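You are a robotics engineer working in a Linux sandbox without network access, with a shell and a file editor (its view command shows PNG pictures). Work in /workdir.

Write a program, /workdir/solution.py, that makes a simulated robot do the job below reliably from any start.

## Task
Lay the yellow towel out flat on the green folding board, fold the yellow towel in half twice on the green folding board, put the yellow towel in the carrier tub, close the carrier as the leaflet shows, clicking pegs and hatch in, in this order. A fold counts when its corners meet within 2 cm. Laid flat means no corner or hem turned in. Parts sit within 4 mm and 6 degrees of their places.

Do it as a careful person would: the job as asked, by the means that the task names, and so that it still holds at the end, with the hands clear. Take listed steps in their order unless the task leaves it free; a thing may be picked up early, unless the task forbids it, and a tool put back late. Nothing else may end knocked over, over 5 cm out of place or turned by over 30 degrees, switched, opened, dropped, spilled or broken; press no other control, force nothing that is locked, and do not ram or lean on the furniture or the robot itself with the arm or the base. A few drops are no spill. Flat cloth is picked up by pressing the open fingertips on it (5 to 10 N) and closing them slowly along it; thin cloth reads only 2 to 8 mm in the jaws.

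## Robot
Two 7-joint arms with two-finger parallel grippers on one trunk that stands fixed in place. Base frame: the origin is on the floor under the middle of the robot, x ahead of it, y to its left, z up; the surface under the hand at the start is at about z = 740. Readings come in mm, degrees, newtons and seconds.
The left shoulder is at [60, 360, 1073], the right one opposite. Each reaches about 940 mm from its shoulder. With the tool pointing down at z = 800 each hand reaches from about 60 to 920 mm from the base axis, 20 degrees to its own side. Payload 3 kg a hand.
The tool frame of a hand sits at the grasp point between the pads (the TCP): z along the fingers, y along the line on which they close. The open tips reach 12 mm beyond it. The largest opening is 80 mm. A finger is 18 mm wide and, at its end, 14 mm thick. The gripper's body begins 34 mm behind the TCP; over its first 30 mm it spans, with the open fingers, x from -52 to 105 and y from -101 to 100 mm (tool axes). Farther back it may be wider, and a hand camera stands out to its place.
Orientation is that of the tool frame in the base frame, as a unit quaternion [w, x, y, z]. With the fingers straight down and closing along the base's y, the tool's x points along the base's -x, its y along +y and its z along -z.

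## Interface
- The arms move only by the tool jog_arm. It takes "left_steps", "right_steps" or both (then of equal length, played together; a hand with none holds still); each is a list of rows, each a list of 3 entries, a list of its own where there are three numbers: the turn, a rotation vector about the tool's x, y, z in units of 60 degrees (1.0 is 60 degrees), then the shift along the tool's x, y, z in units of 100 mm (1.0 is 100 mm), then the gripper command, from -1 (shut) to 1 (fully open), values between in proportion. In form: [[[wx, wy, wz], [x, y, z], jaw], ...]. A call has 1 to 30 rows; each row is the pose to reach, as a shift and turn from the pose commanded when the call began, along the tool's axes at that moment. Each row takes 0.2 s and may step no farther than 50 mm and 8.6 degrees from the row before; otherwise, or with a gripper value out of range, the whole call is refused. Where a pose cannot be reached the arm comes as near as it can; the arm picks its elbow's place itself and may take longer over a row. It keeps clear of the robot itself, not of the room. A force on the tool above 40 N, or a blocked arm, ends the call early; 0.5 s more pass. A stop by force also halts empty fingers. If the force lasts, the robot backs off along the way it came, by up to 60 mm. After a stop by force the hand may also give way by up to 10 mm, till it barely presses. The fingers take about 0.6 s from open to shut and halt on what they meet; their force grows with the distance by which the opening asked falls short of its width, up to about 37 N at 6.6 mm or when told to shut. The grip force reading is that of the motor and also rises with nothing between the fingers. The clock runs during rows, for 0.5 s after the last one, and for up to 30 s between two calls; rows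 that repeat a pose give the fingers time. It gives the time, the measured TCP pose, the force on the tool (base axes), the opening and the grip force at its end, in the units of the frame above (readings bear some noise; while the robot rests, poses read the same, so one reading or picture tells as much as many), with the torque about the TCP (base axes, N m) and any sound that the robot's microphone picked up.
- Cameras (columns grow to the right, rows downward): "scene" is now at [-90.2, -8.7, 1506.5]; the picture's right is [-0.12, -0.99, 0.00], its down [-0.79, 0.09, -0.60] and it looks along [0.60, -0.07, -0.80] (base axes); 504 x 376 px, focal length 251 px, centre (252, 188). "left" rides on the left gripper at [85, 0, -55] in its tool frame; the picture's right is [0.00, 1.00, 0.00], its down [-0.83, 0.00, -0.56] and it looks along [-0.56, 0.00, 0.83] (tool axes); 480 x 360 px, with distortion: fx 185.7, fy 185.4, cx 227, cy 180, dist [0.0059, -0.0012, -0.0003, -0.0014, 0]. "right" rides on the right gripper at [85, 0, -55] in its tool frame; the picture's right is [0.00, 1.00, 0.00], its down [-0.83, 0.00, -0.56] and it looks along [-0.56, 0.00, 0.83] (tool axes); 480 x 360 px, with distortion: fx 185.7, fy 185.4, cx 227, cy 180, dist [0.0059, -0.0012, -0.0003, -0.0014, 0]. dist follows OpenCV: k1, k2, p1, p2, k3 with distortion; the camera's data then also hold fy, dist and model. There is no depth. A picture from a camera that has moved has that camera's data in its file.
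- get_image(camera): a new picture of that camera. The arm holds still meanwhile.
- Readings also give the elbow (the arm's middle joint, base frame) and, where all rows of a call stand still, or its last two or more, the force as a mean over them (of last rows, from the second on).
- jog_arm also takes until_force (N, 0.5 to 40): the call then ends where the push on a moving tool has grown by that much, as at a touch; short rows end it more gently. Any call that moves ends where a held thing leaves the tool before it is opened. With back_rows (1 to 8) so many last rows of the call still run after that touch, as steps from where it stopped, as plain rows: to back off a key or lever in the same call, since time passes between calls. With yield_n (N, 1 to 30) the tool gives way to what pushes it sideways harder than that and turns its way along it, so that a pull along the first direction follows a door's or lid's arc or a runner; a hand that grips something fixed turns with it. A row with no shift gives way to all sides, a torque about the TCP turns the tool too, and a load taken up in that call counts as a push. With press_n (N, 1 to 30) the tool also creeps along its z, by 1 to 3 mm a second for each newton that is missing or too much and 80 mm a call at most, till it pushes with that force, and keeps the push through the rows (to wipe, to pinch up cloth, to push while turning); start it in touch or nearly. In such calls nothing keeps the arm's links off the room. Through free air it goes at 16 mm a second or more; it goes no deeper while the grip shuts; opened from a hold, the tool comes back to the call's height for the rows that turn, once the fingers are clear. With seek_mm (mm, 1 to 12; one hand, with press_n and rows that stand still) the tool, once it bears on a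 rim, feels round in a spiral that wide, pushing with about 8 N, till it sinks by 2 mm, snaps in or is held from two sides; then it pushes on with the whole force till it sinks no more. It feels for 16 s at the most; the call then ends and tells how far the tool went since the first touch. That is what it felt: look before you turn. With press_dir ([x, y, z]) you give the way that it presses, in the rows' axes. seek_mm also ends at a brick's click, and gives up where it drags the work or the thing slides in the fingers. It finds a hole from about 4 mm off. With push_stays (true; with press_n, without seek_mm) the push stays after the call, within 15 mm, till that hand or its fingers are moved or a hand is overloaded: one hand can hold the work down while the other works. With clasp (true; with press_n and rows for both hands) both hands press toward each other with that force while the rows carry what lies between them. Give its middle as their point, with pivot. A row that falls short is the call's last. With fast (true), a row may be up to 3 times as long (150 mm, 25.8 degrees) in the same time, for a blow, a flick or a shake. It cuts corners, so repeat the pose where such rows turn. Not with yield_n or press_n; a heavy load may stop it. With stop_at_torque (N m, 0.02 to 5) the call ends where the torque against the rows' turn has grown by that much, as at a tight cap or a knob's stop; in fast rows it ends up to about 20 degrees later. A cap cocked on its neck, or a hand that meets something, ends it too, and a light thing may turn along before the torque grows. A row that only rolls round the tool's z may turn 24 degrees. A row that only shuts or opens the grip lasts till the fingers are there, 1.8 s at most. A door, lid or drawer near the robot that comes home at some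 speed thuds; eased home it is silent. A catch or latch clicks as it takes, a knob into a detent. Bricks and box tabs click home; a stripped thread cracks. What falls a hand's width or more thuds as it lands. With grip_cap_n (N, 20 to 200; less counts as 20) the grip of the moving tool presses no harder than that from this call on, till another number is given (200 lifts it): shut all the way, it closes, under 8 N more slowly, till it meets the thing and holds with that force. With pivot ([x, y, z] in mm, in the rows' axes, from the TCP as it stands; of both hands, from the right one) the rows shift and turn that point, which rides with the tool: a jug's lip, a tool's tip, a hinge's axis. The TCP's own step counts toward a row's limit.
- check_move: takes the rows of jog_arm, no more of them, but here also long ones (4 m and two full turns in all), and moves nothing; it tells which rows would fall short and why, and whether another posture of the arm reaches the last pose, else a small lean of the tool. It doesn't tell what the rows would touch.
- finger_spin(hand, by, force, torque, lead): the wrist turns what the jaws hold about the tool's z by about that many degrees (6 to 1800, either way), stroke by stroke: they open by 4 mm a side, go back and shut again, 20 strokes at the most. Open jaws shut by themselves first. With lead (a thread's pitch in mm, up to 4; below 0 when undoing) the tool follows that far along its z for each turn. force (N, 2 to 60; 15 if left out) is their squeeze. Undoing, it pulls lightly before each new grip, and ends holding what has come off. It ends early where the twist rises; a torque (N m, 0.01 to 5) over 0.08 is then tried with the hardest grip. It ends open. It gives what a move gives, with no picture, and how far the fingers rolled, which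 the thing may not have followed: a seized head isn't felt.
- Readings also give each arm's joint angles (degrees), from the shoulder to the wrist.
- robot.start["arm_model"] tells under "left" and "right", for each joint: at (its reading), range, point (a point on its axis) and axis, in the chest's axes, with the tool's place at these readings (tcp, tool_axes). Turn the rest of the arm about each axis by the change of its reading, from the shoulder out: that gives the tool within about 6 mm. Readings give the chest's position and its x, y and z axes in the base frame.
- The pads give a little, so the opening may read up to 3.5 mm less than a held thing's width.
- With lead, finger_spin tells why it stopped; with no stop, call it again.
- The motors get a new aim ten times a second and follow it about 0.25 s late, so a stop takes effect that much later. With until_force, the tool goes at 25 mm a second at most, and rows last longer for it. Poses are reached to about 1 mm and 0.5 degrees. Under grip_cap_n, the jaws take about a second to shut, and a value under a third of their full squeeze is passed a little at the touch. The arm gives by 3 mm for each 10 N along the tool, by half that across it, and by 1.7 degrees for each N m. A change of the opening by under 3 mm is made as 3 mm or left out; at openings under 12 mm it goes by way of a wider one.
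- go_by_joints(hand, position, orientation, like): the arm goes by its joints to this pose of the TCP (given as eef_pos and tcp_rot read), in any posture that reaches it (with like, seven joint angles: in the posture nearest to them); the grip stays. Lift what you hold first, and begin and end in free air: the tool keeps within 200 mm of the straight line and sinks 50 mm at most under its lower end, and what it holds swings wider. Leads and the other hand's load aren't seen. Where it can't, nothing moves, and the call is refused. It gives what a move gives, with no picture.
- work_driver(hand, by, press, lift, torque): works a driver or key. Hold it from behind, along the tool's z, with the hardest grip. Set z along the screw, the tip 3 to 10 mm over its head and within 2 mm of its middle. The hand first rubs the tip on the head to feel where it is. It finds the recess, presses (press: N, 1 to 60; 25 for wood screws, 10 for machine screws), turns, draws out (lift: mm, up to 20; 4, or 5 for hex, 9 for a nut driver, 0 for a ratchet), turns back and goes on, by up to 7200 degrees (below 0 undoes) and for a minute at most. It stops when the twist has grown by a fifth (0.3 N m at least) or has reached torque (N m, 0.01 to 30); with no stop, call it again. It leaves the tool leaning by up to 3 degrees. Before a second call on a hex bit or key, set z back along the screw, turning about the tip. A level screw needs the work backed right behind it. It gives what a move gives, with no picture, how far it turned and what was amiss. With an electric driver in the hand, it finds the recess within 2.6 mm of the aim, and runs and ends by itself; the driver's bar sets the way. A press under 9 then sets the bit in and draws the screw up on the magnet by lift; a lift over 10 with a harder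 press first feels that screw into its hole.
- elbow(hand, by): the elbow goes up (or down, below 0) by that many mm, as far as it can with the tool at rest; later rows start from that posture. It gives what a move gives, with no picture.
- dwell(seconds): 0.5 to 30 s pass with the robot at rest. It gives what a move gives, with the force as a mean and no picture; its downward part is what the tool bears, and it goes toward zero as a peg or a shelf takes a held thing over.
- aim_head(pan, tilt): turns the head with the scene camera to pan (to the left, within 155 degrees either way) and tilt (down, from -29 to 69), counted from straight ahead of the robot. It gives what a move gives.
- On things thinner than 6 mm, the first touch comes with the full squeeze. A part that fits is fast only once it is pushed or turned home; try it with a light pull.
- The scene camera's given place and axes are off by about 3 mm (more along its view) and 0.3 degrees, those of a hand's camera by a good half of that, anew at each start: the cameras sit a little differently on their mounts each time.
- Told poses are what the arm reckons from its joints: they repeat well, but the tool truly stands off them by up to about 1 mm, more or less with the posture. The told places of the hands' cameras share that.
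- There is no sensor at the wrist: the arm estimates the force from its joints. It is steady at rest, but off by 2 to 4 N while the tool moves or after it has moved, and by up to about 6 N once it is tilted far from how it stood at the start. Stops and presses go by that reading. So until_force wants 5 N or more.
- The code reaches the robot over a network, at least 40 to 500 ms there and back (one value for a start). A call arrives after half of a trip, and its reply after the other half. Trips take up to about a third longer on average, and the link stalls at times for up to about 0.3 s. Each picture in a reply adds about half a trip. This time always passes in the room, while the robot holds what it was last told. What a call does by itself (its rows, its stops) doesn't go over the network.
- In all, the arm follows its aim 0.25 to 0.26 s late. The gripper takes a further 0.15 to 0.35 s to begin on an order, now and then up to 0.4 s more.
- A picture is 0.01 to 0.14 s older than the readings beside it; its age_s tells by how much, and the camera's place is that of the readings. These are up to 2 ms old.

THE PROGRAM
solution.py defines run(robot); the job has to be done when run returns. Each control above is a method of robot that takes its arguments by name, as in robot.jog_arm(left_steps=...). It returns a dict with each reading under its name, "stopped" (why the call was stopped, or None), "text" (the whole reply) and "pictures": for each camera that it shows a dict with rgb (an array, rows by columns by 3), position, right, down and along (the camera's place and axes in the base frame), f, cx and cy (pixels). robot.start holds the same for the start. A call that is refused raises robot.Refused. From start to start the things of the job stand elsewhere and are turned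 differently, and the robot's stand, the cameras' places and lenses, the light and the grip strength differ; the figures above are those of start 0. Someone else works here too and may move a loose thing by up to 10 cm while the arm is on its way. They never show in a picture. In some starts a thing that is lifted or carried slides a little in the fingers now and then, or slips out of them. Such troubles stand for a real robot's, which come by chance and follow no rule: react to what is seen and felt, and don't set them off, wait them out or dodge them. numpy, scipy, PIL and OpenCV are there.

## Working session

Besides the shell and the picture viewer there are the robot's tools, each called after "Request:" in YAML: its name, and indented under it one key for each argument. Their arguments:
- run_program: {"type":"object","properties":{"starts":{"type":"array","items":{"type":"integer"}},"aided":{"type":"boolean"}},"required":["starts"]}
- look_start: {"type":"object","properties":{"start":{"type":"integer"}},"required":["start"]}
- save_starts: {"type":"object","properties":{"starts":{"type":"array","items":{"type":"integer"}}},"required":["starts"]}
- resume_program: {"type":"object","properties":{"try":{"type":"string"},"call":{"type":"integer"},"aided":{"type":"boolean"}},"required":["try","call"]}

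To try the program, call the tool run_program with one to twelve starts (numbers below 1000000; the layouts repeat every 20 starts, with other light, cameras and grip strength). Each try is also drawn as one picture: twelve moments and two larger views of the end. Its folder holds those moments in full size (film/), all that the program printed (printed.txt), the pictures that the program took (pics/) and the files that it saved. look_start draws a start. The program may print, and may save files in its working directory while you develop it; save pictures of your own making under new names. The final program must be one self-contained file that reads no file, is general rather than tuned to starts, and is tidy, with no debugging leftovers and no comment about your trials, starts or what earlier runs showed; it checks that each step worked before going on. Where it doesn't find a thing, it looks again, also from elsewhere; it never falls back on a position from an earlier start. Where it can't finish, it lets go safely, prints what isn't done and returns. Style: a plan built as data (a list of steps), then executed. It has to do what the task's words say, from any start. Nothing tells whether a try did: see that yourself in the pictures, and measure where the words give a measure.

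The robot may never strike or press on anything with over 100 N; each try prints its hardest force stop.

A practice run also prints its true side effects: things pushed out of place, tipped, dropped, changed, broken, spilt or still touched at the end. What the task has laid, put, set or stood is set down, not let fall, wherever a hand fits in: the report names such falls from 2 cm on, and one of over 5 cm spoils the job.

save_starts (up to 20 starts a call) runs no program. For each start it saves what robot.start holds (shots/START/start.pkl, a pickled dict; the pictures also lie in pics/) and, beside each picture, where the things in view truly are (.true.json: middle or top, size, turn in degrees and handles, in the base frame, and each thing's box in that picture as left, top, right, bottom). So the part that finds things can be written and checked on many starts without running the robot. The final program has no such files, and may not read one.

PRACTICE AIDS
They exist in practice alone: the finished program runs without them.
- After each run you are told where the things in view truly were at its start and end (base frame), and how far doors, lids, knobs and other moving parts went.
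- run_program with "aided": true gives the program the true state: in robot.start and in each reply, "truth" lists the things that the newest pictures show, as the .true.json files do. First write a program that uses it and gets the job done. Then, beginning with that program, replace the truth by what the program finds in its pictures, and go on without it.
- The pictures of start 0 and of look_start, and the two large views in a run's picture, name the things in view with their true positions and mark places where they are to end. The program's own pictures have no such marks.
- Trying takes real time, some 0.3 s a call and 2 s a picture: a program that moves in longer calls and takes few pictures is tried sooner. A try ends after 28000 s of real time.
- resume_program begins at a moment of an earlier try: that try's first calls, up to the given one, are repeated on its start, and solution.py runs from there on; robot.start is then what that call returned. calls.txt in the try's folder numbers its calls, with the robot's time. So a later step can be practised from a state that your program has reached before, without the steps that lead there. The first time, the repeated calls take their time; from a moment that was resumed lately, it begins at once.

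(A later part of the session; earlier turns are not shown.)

View /workdir/v/a.png

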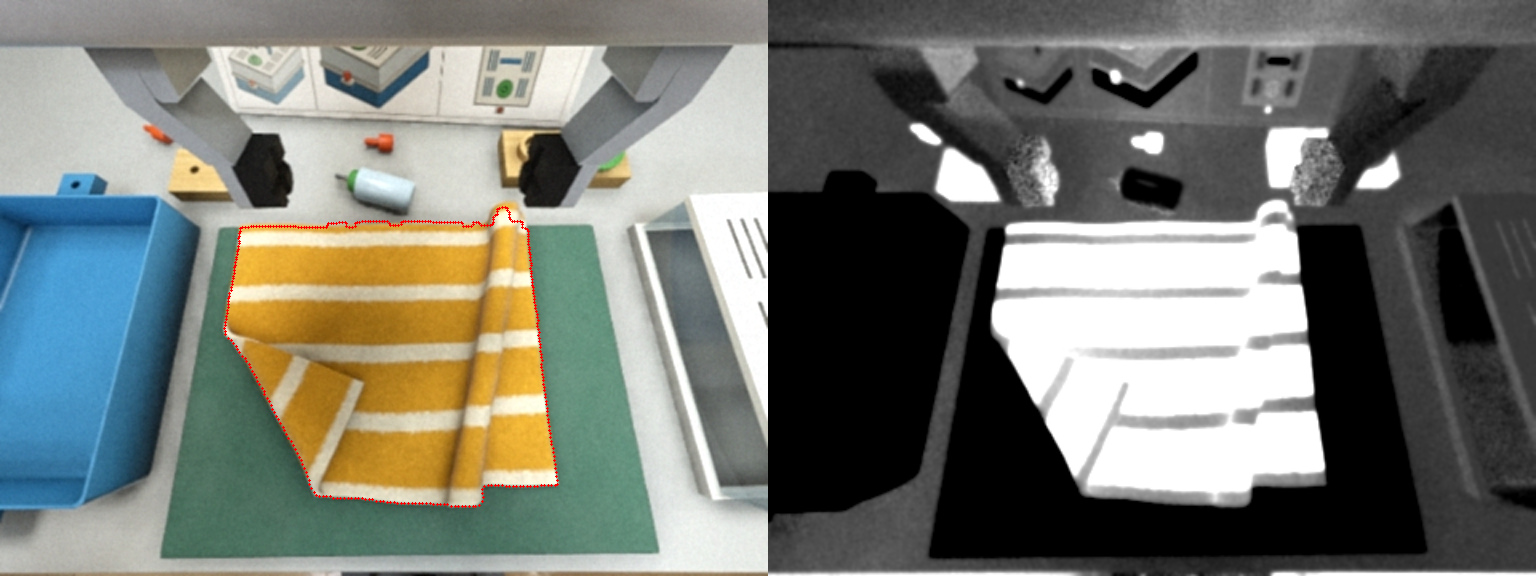

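```bash
cd /workdir/dev; wc -l p*.py; cat build.sh; cat p0_head.py p1_geometry.py p2_camera.py p3_arm.py
```

```text
   73 p0_head.py
   85 p1_geometry.py
  219 p2_camera.py
  129 p3_arm.py
  219 p4_robot.py
  256 p5_find.py
  441 p6_towel.py
  298 p7_parts.py
   86 p8_plan.py
 1806 total
cd /workdir/dev; cat p0_head.py p1_geometry.py p2_camera.py p3_arm.py p4_robot.py p5_find.py $(ls p[6-9]*.py 2>/dev/null) > k.py
[ -n "$1" ] && cat k.py devtail.py $1 > ../solution.py
printf '\ndef log(*a): print(*[np.round(x,1) if isinstance(x,(float,np.ndarray)) else x for x in a])\n' >> k.py
"""Fold the towel twice, lay it in the tub and close the carrier as the leaflet shows.

Lengths are in mm, angles in degrees, forces in newtons; poses are 4 x 4 frames.
"""
import collections
import itertools

import cv2
import numpy as np
from scipy.optimize import least_squares, minimize
from scipy.spatial.transform import Rotation

X, Y, Z = np.eye(3)
LEFT, RIGHT = HANDS = ('left', 'right')
SIDE = {LEFT: 1, RIGHT: -1}
OTHER = {LEFT: RIGHT, RIGHT: LEFT}

# The robot.
TIP = 12.0
OPEN = 80.0
CAMERA_AT = np.array([85.0, 0.0, -55.0])
CAMERA_LEAN = 34.2
PAD_MIDDLE = (0.4, 5.0, 1.9)
ELBOW_RANGE = (32.0, 166.0)
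JOINT_ROOM = 22.0
OTHER_SHOULDER_ROOM = 275.0
POSTURES = ((0, 15, 0, 120, 0, 50, -45), (45, 25, -55, 120, 25, 50, -45), (-45, 25, 55, 120, -25, 50, -45),
            (-45, 10, 55, 155, 140, -10, -130), (25, 10, -45, 158, -125, -10, 90),
            (-60, 8, 50, 160, -140, 0, -60), (60, 8, -50, 160, 140, 0, -100))
NO_LOAD = np.empty((0, 4))
CRUISE = 900.0
DETOURS = ((520, 300, 1060, 0), (430, 290, 1000, 0), (450, 650, 1050, 40))

# The large things: each frame lies in the middle of the underside, with x along the table's depth once in place.
TABLE = 740.0
BOARD_TOP = TABLE + 16
PLATE = 73.0
SEAT = 53.0
COVER_LEVELS = (TABLE, BOARD_TOP, TABLE + SEAT)
SHEET = (420.0, 300.0)
SHEET_LEAN = 28.0

# The small parts are turned bodies, as (z, radius); each frame lies in the middle of what the jaws take.
PROFILES = {
    'peg': ((-26.5, 2.5), (-24.5, 4), (-8.5, 4), (-8.5, 10), (8.5, 10)),
    'hatch': ((-19.5, 23), (-11, 23), (-11, 28), (-8, 28), (-8, 10), (8, 10)),
    'bottle': ((-60, 3), (-43, 3), (-43, 13), (-32, 13), (-32, 17), (32, 17)),
}
RADII = {'peg': 10.0, 'hatch': 10.0, 'bottle': 17.0}

# Boxes that hold each thing, by two corners.
SHAPES = {
    'board': [((-150, -205, 0), (150, 205, 16))],
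    'tub': [((-128, -98, 0), (128, 98, 62)), ((-159, -16, 38), (159, 16, 53))],
    'cover': [((-128, -98, 0), (128, 98, PLATE)), ((-132, -102, 0), (132, 102, 13)),
              ((-159, -16, 0), (159, 16, 8.5)), ((-7, -35, PLATE), (7, 35, 110))],
    'leaflet': [((0, -210, -45), (300, 210, 1)), ((140, -210, -90), (300, 210, 0))],
    'peg-block': [((-50, -28, 0), (50, 28, 22))],
    'bottle-block': [((-70, -32, 0), (70, 32, 22)), ((-52, -18, 0), (52, 18, 34))],
    'peg': [((-10, -10, -8.5), (10, 10, 8.5)), ((-4, -4, -26.5), (4, 4, 0))],
    'hatch': [((-26, -26, -19.5), (26, 26, -8)), ((-10, -10, -8), (10, 10, 8))],
    'bottle': [((-17, -17, -43), (17, 17, 32)), ((-4, -4, -60), (4, 4, 0))],
}

# Colours as log(red / green), log(blue / green) under white light.
COLOURS = {'red': (1.0, -0.7), 'blue': (-0.62, 0.33), 'lime': (-0.66, -0.72), 'green': (-0.39, -0.13),
           'wood': (0.2, -0.42), 'yellow': (0.28, -1.2), 'pale': (-0.115, 0.07)}


class Trouble(Exception):
    """A try at a step did not work."""


# ---------------------------------------------------------------- geometry

def unit(vector):
    vector = np.asarray(vector, float)
    return vector / np.linalg.norm(vector, axis=-1, keepdims=True)


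def turn(axis, degrees):
    return Rotation.from_rotvec(unit(axis) * np.radians(degrees)).as_matrix()


def heading(vector):
    return np.degrees(np.arctan2(vector[1], vector[0]))


def toward(degrees):
    return np.array([np.cos(np.radians(degrees)), np.sin(np.radians(degrees)), 0.0])


def wrap(degrees, period=360):
    return (degrees + period / 2) % period - period / 2


def at_height(point, z):
    return np.array([point[0], point[1], z], float)


def span(a, b):
    """Level distance between two points."""
    return float(np.hypot(a[0] - b[0], a[1] - b[1]))


def tool(yaw=0.0, pitch=0.0, roll=0.0):
    """Fingers down with the camera behind them, facing yaw; pitch points them forward."""
    return turn(Z, yaw) @ turn(Y, -pitch) @ turn(X, roll) @ np.diag([-1.0, 1.0, -1.0])


def frame(position, rotation=np.eye(3)):
    pose = np.eye(4)
    pose[:3, :3], pose[:3, 3] = rotation, position
    return pose


def level(x, y, z, yaw):
    return frame([x, y, z], turn(Z, yaw))


def shifted(pose, by):
    return frame(pose[:3, 3] + by, pose[:3, :3])


def backed(pose, distance):
    return shifted(pose, -distance * pose[:3, 2])


def carry(pose, points):
    """Points of a frame, in the frame above it."""
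    return np.asarray(points, float) @ pose[:3, :3].T + pose[:3, 3]


def rotation_vectors(matrices):
    """Axis times angle, in radians, for many rotations."""
    axes = (matrices - matrices.transpose(0, 2, 1))[:, [2, 0, 1], [1, 2, 0]]
    sines = np.linalg.norm(axes, axis=1) + 1e-12
    return axes * (np.arctan2(sines, np.trace(matrices, axis1=1, axis2=2) - 1) / sines)[:, None]


def angle_between(a, b):
    return np.degrees(Rotation.from_matrix(a[:3, :3].T @ b[:3, :3]).magnitude())


def blend(a, b, share):
    swing = Rotation.from_matrix(a[:3, :3].T @ b[:3, :3]).as_rotvec()
    return frame(a[:3, 3] + (b[:3, 3] - a[:3, 3]) * share,
                 a[:3, :3] @ Rotation.from_rotvec(swing * share).as_matrix())


def lattice(*values):
    return np.array(list(itertools.product(*values)), float)


def kind_of(name):
    return name.split()[0]


# ---------------------------------------------------------------- pictures

class Picture:
    """One picture with its camera, white-balanced, and with the hand's own parts masked."""

    def __init__(self, raw, white=None, hand=None, opening=OPEN):
        self.position = np.array(raw['position'], float)
        self.axes = unit([raw['right'], raw['down'], raw['along']])
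        self.lens = np.array([[raw['f'], 0, raw['cx']], [0, raw.get('fy', raw['f']), raw['cy']], [0, 0, 1]], float)
        self.distortion = np.array(raw.get('dist', np.zeros(5)), float)
        self.hand, self.opening = hand, opening
        self.rgb = np.asarray(raw['rgb'], np.float32) + 4
        self.seen = np.ones(self.rgb.shape[:2], bool)
        self.white = self.table_tint() if white is None else white
        self.rgb /= self.white.astype(np.float32)
        self.light = self.rgb.mean(2)
        soft = np.log(cv2.GaussianBlur(self.rgb, (0, 0), 0.7))
        self.chroma = np.dstack([soft[..., 0] - soft[..., 1], soft[..., 2] - soft[..., 1]])

    def project(self, points):
        local = (np.asarray(points, float) - self.position) @ self.axes.T
        x, y = np.moveaxis(np.clip(local[..., :2] / np.maximum(local[..., 2:], 1), -3, 3), -1, 0)
        k1, k2, p1, p2, _ = self.distortion
        square = x * x + y * y
        radial = 1 + square * (k1 + square * k2)
        bent = np.stack([x * radial + 2 * p1 * x * y + p2 * (square + 2 * x * x),
                         y * radial + 2 * p2 * x * y + p1 * (square + 2 * y * y)], -1)
        return bent * np.diag(self.lens)[:2] + self.lens[:2, 2]

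    def rays(self, pixels):
        flat = cv2.undistortPoints(np.asarray(pixels, float).reshape(-1, 1, 2), self.lens, self.distortion)[:, 0]
        return flat @ self.axes[:2] + self.axes[2]

    def on_level(self, pixels, z):
        rays = self.rays(pixels)
        return self.position + rays * (z - self.position[2]) / np.minimum(rays[:, 2:], -1e-3)

    def sample(self, layer, points):
        """A layer's values at a two-dimensional array of points; NaN where they are not seen."""
        pixels = self.project(points).astype(np.float32)
        return cv2.remap(np.where(self.seen, layer, np.nan).astype(np.float32), pixels[..., 0], pixels[..., 1],
                         cv2.INTER_LINEAR, borderValue=np.nan)

    def table_tint(self):
        """The colour cast, from the grey table."""
        spots = lattice(np.arange(300, 860, 8), np.arange(-560, 560, 8), [TABLE])[None]
        colours = np.stack([self.sample(self.rgb[..., band], spots)[0] for band in range(3)], 1)
        colours = colours[(colours.min(1) > 50) & (colours.max(1) < 256)]
        tints, tint = np.log(colours / colours[:, 1:2]), np.zeros(3)
        for radius in (0.45, 0.25, 0.12, 0.07):
            near = tints[np.linalg.norm(tints - tint, axis=1) < radius]
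            tint = np.median(near, 0) if len(near) else tint
        return np.exp(tint)

    def colour(self, name):
        """How fully each pixel has one of the things' colours: 0 for grey and other hues, about 1 for it."""
        sample = np.array(COLOURS[name])
        along = self.chroma @ sample / (sample @ sample)
        across = np.abs(self.chroma @ [-sample[1], sample[0]]) / (sample @ sample)
        return np.where(across < 0.1 + 0.28 * along, along, 0).clip(0, None)

    def mix(self, *weights):
        return self.rgb @ np.array(weights, np.float32)

    def cover_up(self, points, grow):
        """The pixels within the outline of some points."""
        mask = np.zeros(self.seen.shape, np.uint8)
        local = (points - self.position) @ self.axes.T
        points = points[np.abs(local[:, :2]).max(1) < 3 * local[:, 2]]
        if len(points):
            cv2.fillConvexPoly(mask, cv2.convexHull(self.project(points).round().astype(np.int32)), 1)
        return cv2.dilate(mask, np.ones((2 * grow + 1,) * 2, np.uint8)) > 0

    def mask_hand(self):
        half = self.opening / 2
        parts = [lattice([-15, 15], [-102, 102], [-34, -50])]
        for side in (-1, 1):
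            parts.append(lattice([-9, 9], side * (half + np.array([0, 14])), [-6, TIP]))
            parts.append(np.vstack([lattice([-10, 10], side * (half + np.array([6, 15])), [-3]),
                                    lattice([-12, 12], side * (half + np.array([8, 27])), [-24, -34])]))
        for part in parts:
            self.seen &= ~self.cover_up(carry(self.hand, part), 3)

    def place_by_pads(self):
        """Where in the tool frame the camera sits, by the two black finger pads; None if they are unclear."""
        system, target = np.zeros((3, 3)), np.zeros(3)
        for side in (-1, 1):
            pad = np.array(PAD_MIDDLE) * [1, side, 1] + [0, side * self.opening / 2, 0]
            u, v = self.project(carry(self.hand, pad)).round().astype(int)
            patch = self.light[v - 36:v + 37, u - 30:u + 31]
            black = np.median(patch[30:43, 24:37])
            _, labels = cv2.connectedComponents((patch < black + 22).astype(np.uint8))
            blob = cv2.morphologyEx((labels == labels[36, 30]).astype(np.uint8), cv2.MORPH_CLOSE, np.ones((7, 7)))
            rim = cv2.dilate(blob, np.ones((7, 7))) > cv2.dilate(blob, np.ones((5, 5)))
            if not 900 < blob.sum() < 1500 or np.percentile(patch[rim], 10) < black + 32:
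                return None
            around = cv2.blur(patch * rim, (13, 13)) / np.maximum(cv2.blur(rim.astype(np.float32), (13, 13)), 1e-3)
            weight = np.clip((around - patch) / np.maximum(around - black, 1), 0, 1) * cv2.dilate(blob, np.ones((5, 5)))
            moments = cv2.moments(np.maximum(weight, cv2.erode(blob, np.ones((5, 5)))).astype(np.float32))
            middle = [u - 30 + moments['m10'] / moments['m00'], v - 36 + moments['m01'] / moments['m00']]
            ray = unit(self.rays(middle)[0] @ self.hand[:3, :3])
            system += np.eye(3) - np.outer(ray, ray)
            target += pad - ray * (ray @ pad)
        return np.linalg.solve(system, target)

    def patches(self, mask, z, lengths, widths):
        """Patches of a mask laid on a level, within ranges of size, as frames with x along them; largest first."""
        count, labels = cv2.connectedComponents((mask & self.seen).astype(np.uint8))
        found = []
        for label in 1 + np.flatnonzero(np.bincount(labels.ravel(), minlength=count)[1:] >= 4):
            points = self.on_level(np.argwhere(labels == label)[:, ::-1], z)
            (x, y), (length, width), yaw = cv2.minAreaRect(points[:, :2].astype(np.float32))
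            if length < width:
                length, width, yaw = width, length, yaw + 90
            pixel = np.linalg.norm([x, y, z] - self.position) / self.lens[0, 0]
            if (lengths[0] < length + pixel < lengths[1] and widths[0] < width + pixel < widths[1]
                    and 230 < x < 1100 and abs(y) < 750):
                found.append((len(points) * pixel ** 2, level(x, y, z, wrap(yaw, 180))))
        return [pose for _, pose in sorted(found, key=lambda patch: -patch[0])]


def rectangle(half_x, half_y, z, pitch, middle=(0, 0), corner=0.0, outward=1):
    """Points along a rectangle's sides, each with its normal: rows of x, y, z, nx, ny, nz."""
    rows = []
    for normal, depth, half in ((X, half_x, half_y), (-X, half_x, half_y), (Y, half_y, half_x), (-Y, half_y, half_x)):
        count = max(int(2 * (half - corner) / pitch), 1)
        for along in ((np.arange(count) + 0.5) / count * 2 - 1) * max(half - corner, 0):
            rows.append([*(normal * depth + np.cross(Z, normal) * along + [*middle, z]), *(outward * normal)])
    return np.array(rows)


def circle(x, radius, z, count, outward=1):
    normals = np.array([toward(angle) for angle in np.arange(count) * 360 / count])
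    return np.hstack([normals * radius + [x, 0, z], outward * normals])


def fit_edges(picture, layer, edges, pose, reaches, free=(0, 1, 5), wall=0.0):
    """Move a pose till the model's edges lie where the layer falls most steeply along their normals.

    free picks from the shifts along and the turns about the base's axes. Where a wall of that height faces
    the camera, its foot counts as the edge. Gives the pose and the share of the edges in view that agree.
    """
    agree = 0.0
    for reach in reaches:
        points, normals = carry(pose, edges[:, :3]), edges[:, 3:] @ pose[:3, :3].T
        points -= np.outer(((points - picture.position) * normals).sum(1) < 0, wall * pose[:3, 2])
        sight = points - picture.position
        pixel = np.median(sight @ picture.axes[2]) / picture.lens[0, 0]
        steps = np.arange(-reach - pixel, reach + 1.2 * pixel, pixel / 3)
        profiles = picture.sample(layer, points[:, None] + steps[None, :, None] * normals[:, None])
        used = np.isfinite(profiles).all(1)
        if used.sum() < max(8, len(edges) / 10):
            return pose, 0.0
        points, normals, sight = points[used], normals[used], sight[used]
        fall = profiles[used, :-4] - profiles[used, 4:]
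        strength = fall.max(1)
        near = np.abs(np.arange(fall.shape[1]) - fall.argmax(1)[:, None]) <= 6
        peak = np.clip(fall - strength[:, None] / 2, 0, None) * near + 1e-9
        offsets = peak @ steps[2:-2] / peak.sum(1)
        weights = np.clip(strength / max(np.percentile(strength, 70), 1e-6), 0.02, 1)
        lean = normals - np.outer((normals * sight).sum(1) / (sight @ pose[:3, 2]), pose[:3, 2])
        effect = np.hstack([lean, np.cross(points - pose[:3, 3], lean) / 100])[:, list(free)]
        change, miss = np.zeros(len(free)), offsets
        for width in np.geomspace(reach, 0.6 * pixel, 6):
            trust = weights / (1 + (miss / width) ** 2) ** 2
            change = np.linalg.solve(effect.T * trust @ effect + 0.02 * np.eye(len(free)), effect.T * trust @ offsets)
            miss = offsets - effect @ change
        twist = np.zeros(6)
        twist[list(free)] = change
        pose = frame(pose[:3, 3] + twist[:3], Rotation.from_rotvec(twist[3:] / 100).as_matrix() @ pose[:3, :3])
        agree = float(np.mean((np.abs(miss) < pixel) & (weights > 0.25)))
    return pose, agree


def fit_shape(picture, mask, profile, place, guesses, steps):
    """Fit a turned body, given as (z, radius) along its axis, to a soft mask.

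    place makes its pose from some numbers, which are tried from each guess. Gives the pose and the overlap.
    """
    ring = np.array([toward(angle) for angle in range(0, 360, 18)])
    rings = np.array([ring * radius + z * Z for z, radius in profile])
    pixels = np.vstack([picture.project(carry(place(guess), rings)).reshape(-1, 2) for guess in guesses])
    slack = 4 + 0.15 * np.ptp(pixels, axis=0).max()
    low, high = (pixels.min(0) - slack).astype(int), (pixels.max(0) + slack).astype(int)
    if (high - low).max() > 400:
        return place(guesses[0]), 0.0
    seen, observed = (cv2.warpAffine(layer.astype(np.float32), np.hstack([np.eye(2), -low[:, None]]), (high - low).tolist())
                      for layer in (picture.seen, mask * picture.seen))
    seen = seen > 0
    if not observed.any():
        return place(guesses[0]), 0.0
    zoom = int(np.clip(200 / (high - low).max(), 2, 6))

    def draw(numbers):
        outline = ((picture.project(carry(place(numbers), rings)) - low + 0.5) * zoom - 0.5) * 16
        canvas = np.zeros(np.array(seen.shape) * zoom, np.uint8)
        for pair in zip(outline, outline[1:]):
            cv2.fillConvexPoly(canvas, cv2.convexHull(np.vstack(pair).astype(np.int32)), 255, shift=4)
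        small = cv2.resize(canvas, seen.shape[::-1], interpolation=cv2.INTER_AREA).astype(np.float32)
        return cv2.GaussianBlur(small / 255, (0, 0), 1.0)

    def misfit(numbers):
        return float((np.abs(draw(numbers) - observed) ** 2)[seen].sum())

    def descend(numbers, scale, rounds):
        simplex = np.vstack([numbers, numbers + np.diag(steps) * scale])
        result = minimize(misfit, numbers, method='Nelder-Mead', options={'initial_simplex': simplex, 'maxfev': rounds})
        return result.fun, result.x

    starts = sorted((np.array(guess, float) for guess in guesses), key=misfit)[:3]
    _, best = min((descend(start, 1, 40) for start in starts), key=lambda result: result[0])
    _, best = descend(best, 0.3, 90)
    drawn = draw(best)
    shown = (drawn * seen).sum() / max(drawn.sum(), 1)
    near = seen & (cv2.dilate(drawn, np.ones((2 * int(slack / 2) + 1,) * 2)) > 0.3)
    overlap = np.minimum(drawn, observed)[near].sum() / max(np.maximum(drawn, observed)[near].sum(), 1)
    return place(best), float(overlap * shown ** 0.4)


# ---------------------------------------------------------------- arms and obstacles

class Arm:
    """Kinematics of one arm, for many postures at once."""

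    def __init__(self, model, chest):
        self.zero = np.array(model['at'], float)
        self.low, self.high = np.array(model['range'], float).T
        self.low[3], self.high[3] = ELBOW_RANGE
        self.points = carry(chest, model['point'])
        self.axes = unit(model['axis']) @ chest[:3, :3].T
        axes = Rotation.from_matrix(np.array(model['tool_axes'], float).T).as_matrix()
        self.tool = chest @ frame(model['tcp'], axes)

    def forward(self, angles):
        """Tool poses, and a point and the axis of each joint."""
        moved = np.tile(np.eye(4), (len(angles), 1, 1))
        points, axes = [], []
        for point, axis, angle in zip(self.points, self.axes, np.radians(angles - self.zero).T):
            points.append(moved[:, :3, :3] @ point + moved[:, :3, 3])
            axes.append(moved[:, :3, :3] @ axis)
            skew = np.cross(np.eye(3), axis)
            joint = np.tile(np.eye(4), (len(angles), 1, 1))
            joint[:, :3, :3] += (np.sin(angle)[:, None, None] * skew
                                 + (1 - np.cos(angle))[:, None, None] * (skew @ skew))
            joint[:, :3, 3] = point - joint[:, :3, :3] @ point
            moved = moved @ joint
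        return moved @ self.tool, np.stack(points, 1), np.stack(axes, 1)

    def strain(self, angles):
        """How awkward postures are, and the slope of that."""
        under = np.clip(1 - (angles - self.low) / JOINT_ROOM, 0, None)
        over = np.clip(1 - (self.high - angles) / JOINT_ROOM, 0, None)
        twist = np.array([0, 0, 0.4, 0, 0.2, 0, 0]) / 90 ** 2
        cost = (2 * under ** 2 + 2 * over ** 2 + twist * angles ** 2).sum(1)
        return cost, 4 * (over - under) / JOINT_ROOM + 2 * twist * angles

    def refine(self, poses, angles, rounds=12, free_roll=False):
        """Postures near the given ones that reach the poses, and their strain."""
        low, high = self.low + 1, self.high - 1
        if free_roll:
            low[6], high[6] = -np.inf, np.inf
        for count in range(rounds):
            reached, points, axes = self.forward(angles)
            swing = poses[:, :3, :3] @ reached[:, :3, :3].transpose(0, 2, 1)
            error = np.hstack([(poses[:, :3, 3] - reached[:, :3, 3]) / 200, rotation_vectors(swing)])
            levers = np.cross(axes, reached[:, None, :3, 3] - points) / 200
            jacobian = np.concatenate([levers, axes], 2).transpose(0, 2, 1)
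            ease = np.zeros_like(angles)
            if not free_roll and count < rounds - 3:
                ease = np.clip(-2.0 * self.strain(angles)[1], -0.15, 0.15)
            rest = error[..., None] - jacobian @ ease[..., None]
            gram = jacobian @ jacobian.transpose(0, 2, 1) + 0.004 * np.eye(6)
            step = ease + (jacobian.transpose(0, 2, 1) @ np.linalg.solve(gram, rest))[..., 0]
            step /= np.maximum(1, np.abs(step).max(1, keepdims=True) / 0.6)
            angles = np.clip(angles + np.degrees(step), low, high)
        apart = np.linalg.norm(points[:, 4] - self.points[1] * [1, -1, 1], axis=1) - OTHER_SHOULDER_ROOM
        reaches = (np.linalg.norm(error, axis=1) < 0.004) & (apart > 0)
        return angles, np.where(reaches, self.strain(angles)[0] + np.clip(1 - apart / 25, 0, 1) ** 2, np.inf)

    def postures(self, poses):
        """From each of the usual postures in turn, one that reaches each pose, and its strain."""
        out = poses[:, :3, 3] - self.points[0]
        facing = np.degrees(np.arctan2(out[:, 1], out[:, 0])) * np.sign(self.axes[0, 2])
        seeds = np.concatenate([np.array(seed, float) + np.outer(facing, np.eye(7)[0]) for seed in POSTURES])
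        targets = np.concatenate([poses] * len(POSTURES))
        angles, _ = self.refine(targets, seeds, 8, free_roll=True)
        middle = (self.low[6] + self.high[6]) / 2
        angles[:, 6] = middle + wrap(angles[:, 6] - middle)
        return self.refine(targets, angles, 20)

    def solve(self, poses):
        """The easiest posture for each pose, and its strain (infinite out of reach)."""
        return easiest(*self.postures(np.asarray(poses)))

    def links(self, angles):
        """Tool poses, and balls (x, y, z, radius) that hold the forearm and the wrist."""
        poses, points, _ = self.forward(angles)
        shares = np.linspace(0, 1, 6)[None, :, None]
        centres = points[:, 3, None] * (1 - shares) + points[:, 4, None] * shares
        return poses, np.concatenate([centres, np.full((len(angles), 6, 1), 68.0)], 2)


def easiest(angles, costs):
    """Of the postures found for each pose, the one that costs least."""
    costs = costs.reshape(len(POSTURES), -1)
    return angles.reshape(*costs.shape, 7)[costs.argmin(0), np.arange(costs.shape[1])], costs.min(0)


def hand_balls(opening, margin=0.0):
    """The hand as balls (x, y, z, radius) in the tool frame; the fingertips get no margin."""
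    half = opening / 2
    tips = [lattice([-8, 8], side * (half + np.array([1, 13])), [0, 11], [1]) for side in (-1, 1)]
    parts = [lattice([-11, 11], side * (half + np.array([out - 10, out])), [z], [1])
             for side in (-1, 1) for out, z in ((21, -12), (29, -24))]
    parts += [lattice([-14, 14], np.linspace(-92, 92, 15), [-40], [6]),
              lattice([-14, 14], np.linspace(-96, 96, 9), [-56], [8]),
              lattice([-22, 22], np.linspace(-90, 90, 7), [-80, -100], [11]),
              lattice([-49, -31], [-12, 12], [-48, -63, -78], [4]),
              lattice([0], [0], [-125, -160, -200], [50]),
              lattice([0], [0], [-240], [55])]
    parts += [lattice([x], [-11, 11], [z], [3]) for x, z in ((93, -50), (76, -62), (108, -68), (92, -80), (52, -82))]
    return np.vstack([np.vstack(tips), np.vstack(parts) + [0, 0, 0, margin]])


def box(pose, low, high):
    """An obstacle from two corners in a thing's frame: the way into its axes, and its half sizes."""
    low, high = np.array(low, float), np.array(high, float)
    return np.linalg.inv(pose @ frame((low + high) / 2)), (high - low) / 2


def clearance(balls, boxes):
    """Least distance from each set of balls to the boxes."""
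    least = np.full(len(balls), np.inf)
    centres = balls[..., :3].reshape(-1, 3).T
    for inward, half in boxes:
        beyond = np.abs(inward[:3, :3] @ centres + inward[:3, 3:]) - half[:, None]
        distance = np.sqrt((np.maximum(beyond, 0) ** 2).sum(0)) + np.minimum(beyond.max(0), 0)
        least = np.minimum(least, (distance.reshape(balls.shape[:2]) - balls[..., 3]).min(1))
    return least


def posed(balls, poses):
    """Balls of the tool frame in the base frame, for each tool pose."""
    poses = np.asarray(poses)
    centres = balls[:, :3] @ poses[:, :3, :3].transpose(0, 2, 1) + poses[:, None, :3, 3]
    return np.concatenate([centres, np.broadcast_to(balls[:, 3:], centres.shape[:2] + (1,))], 2)
```

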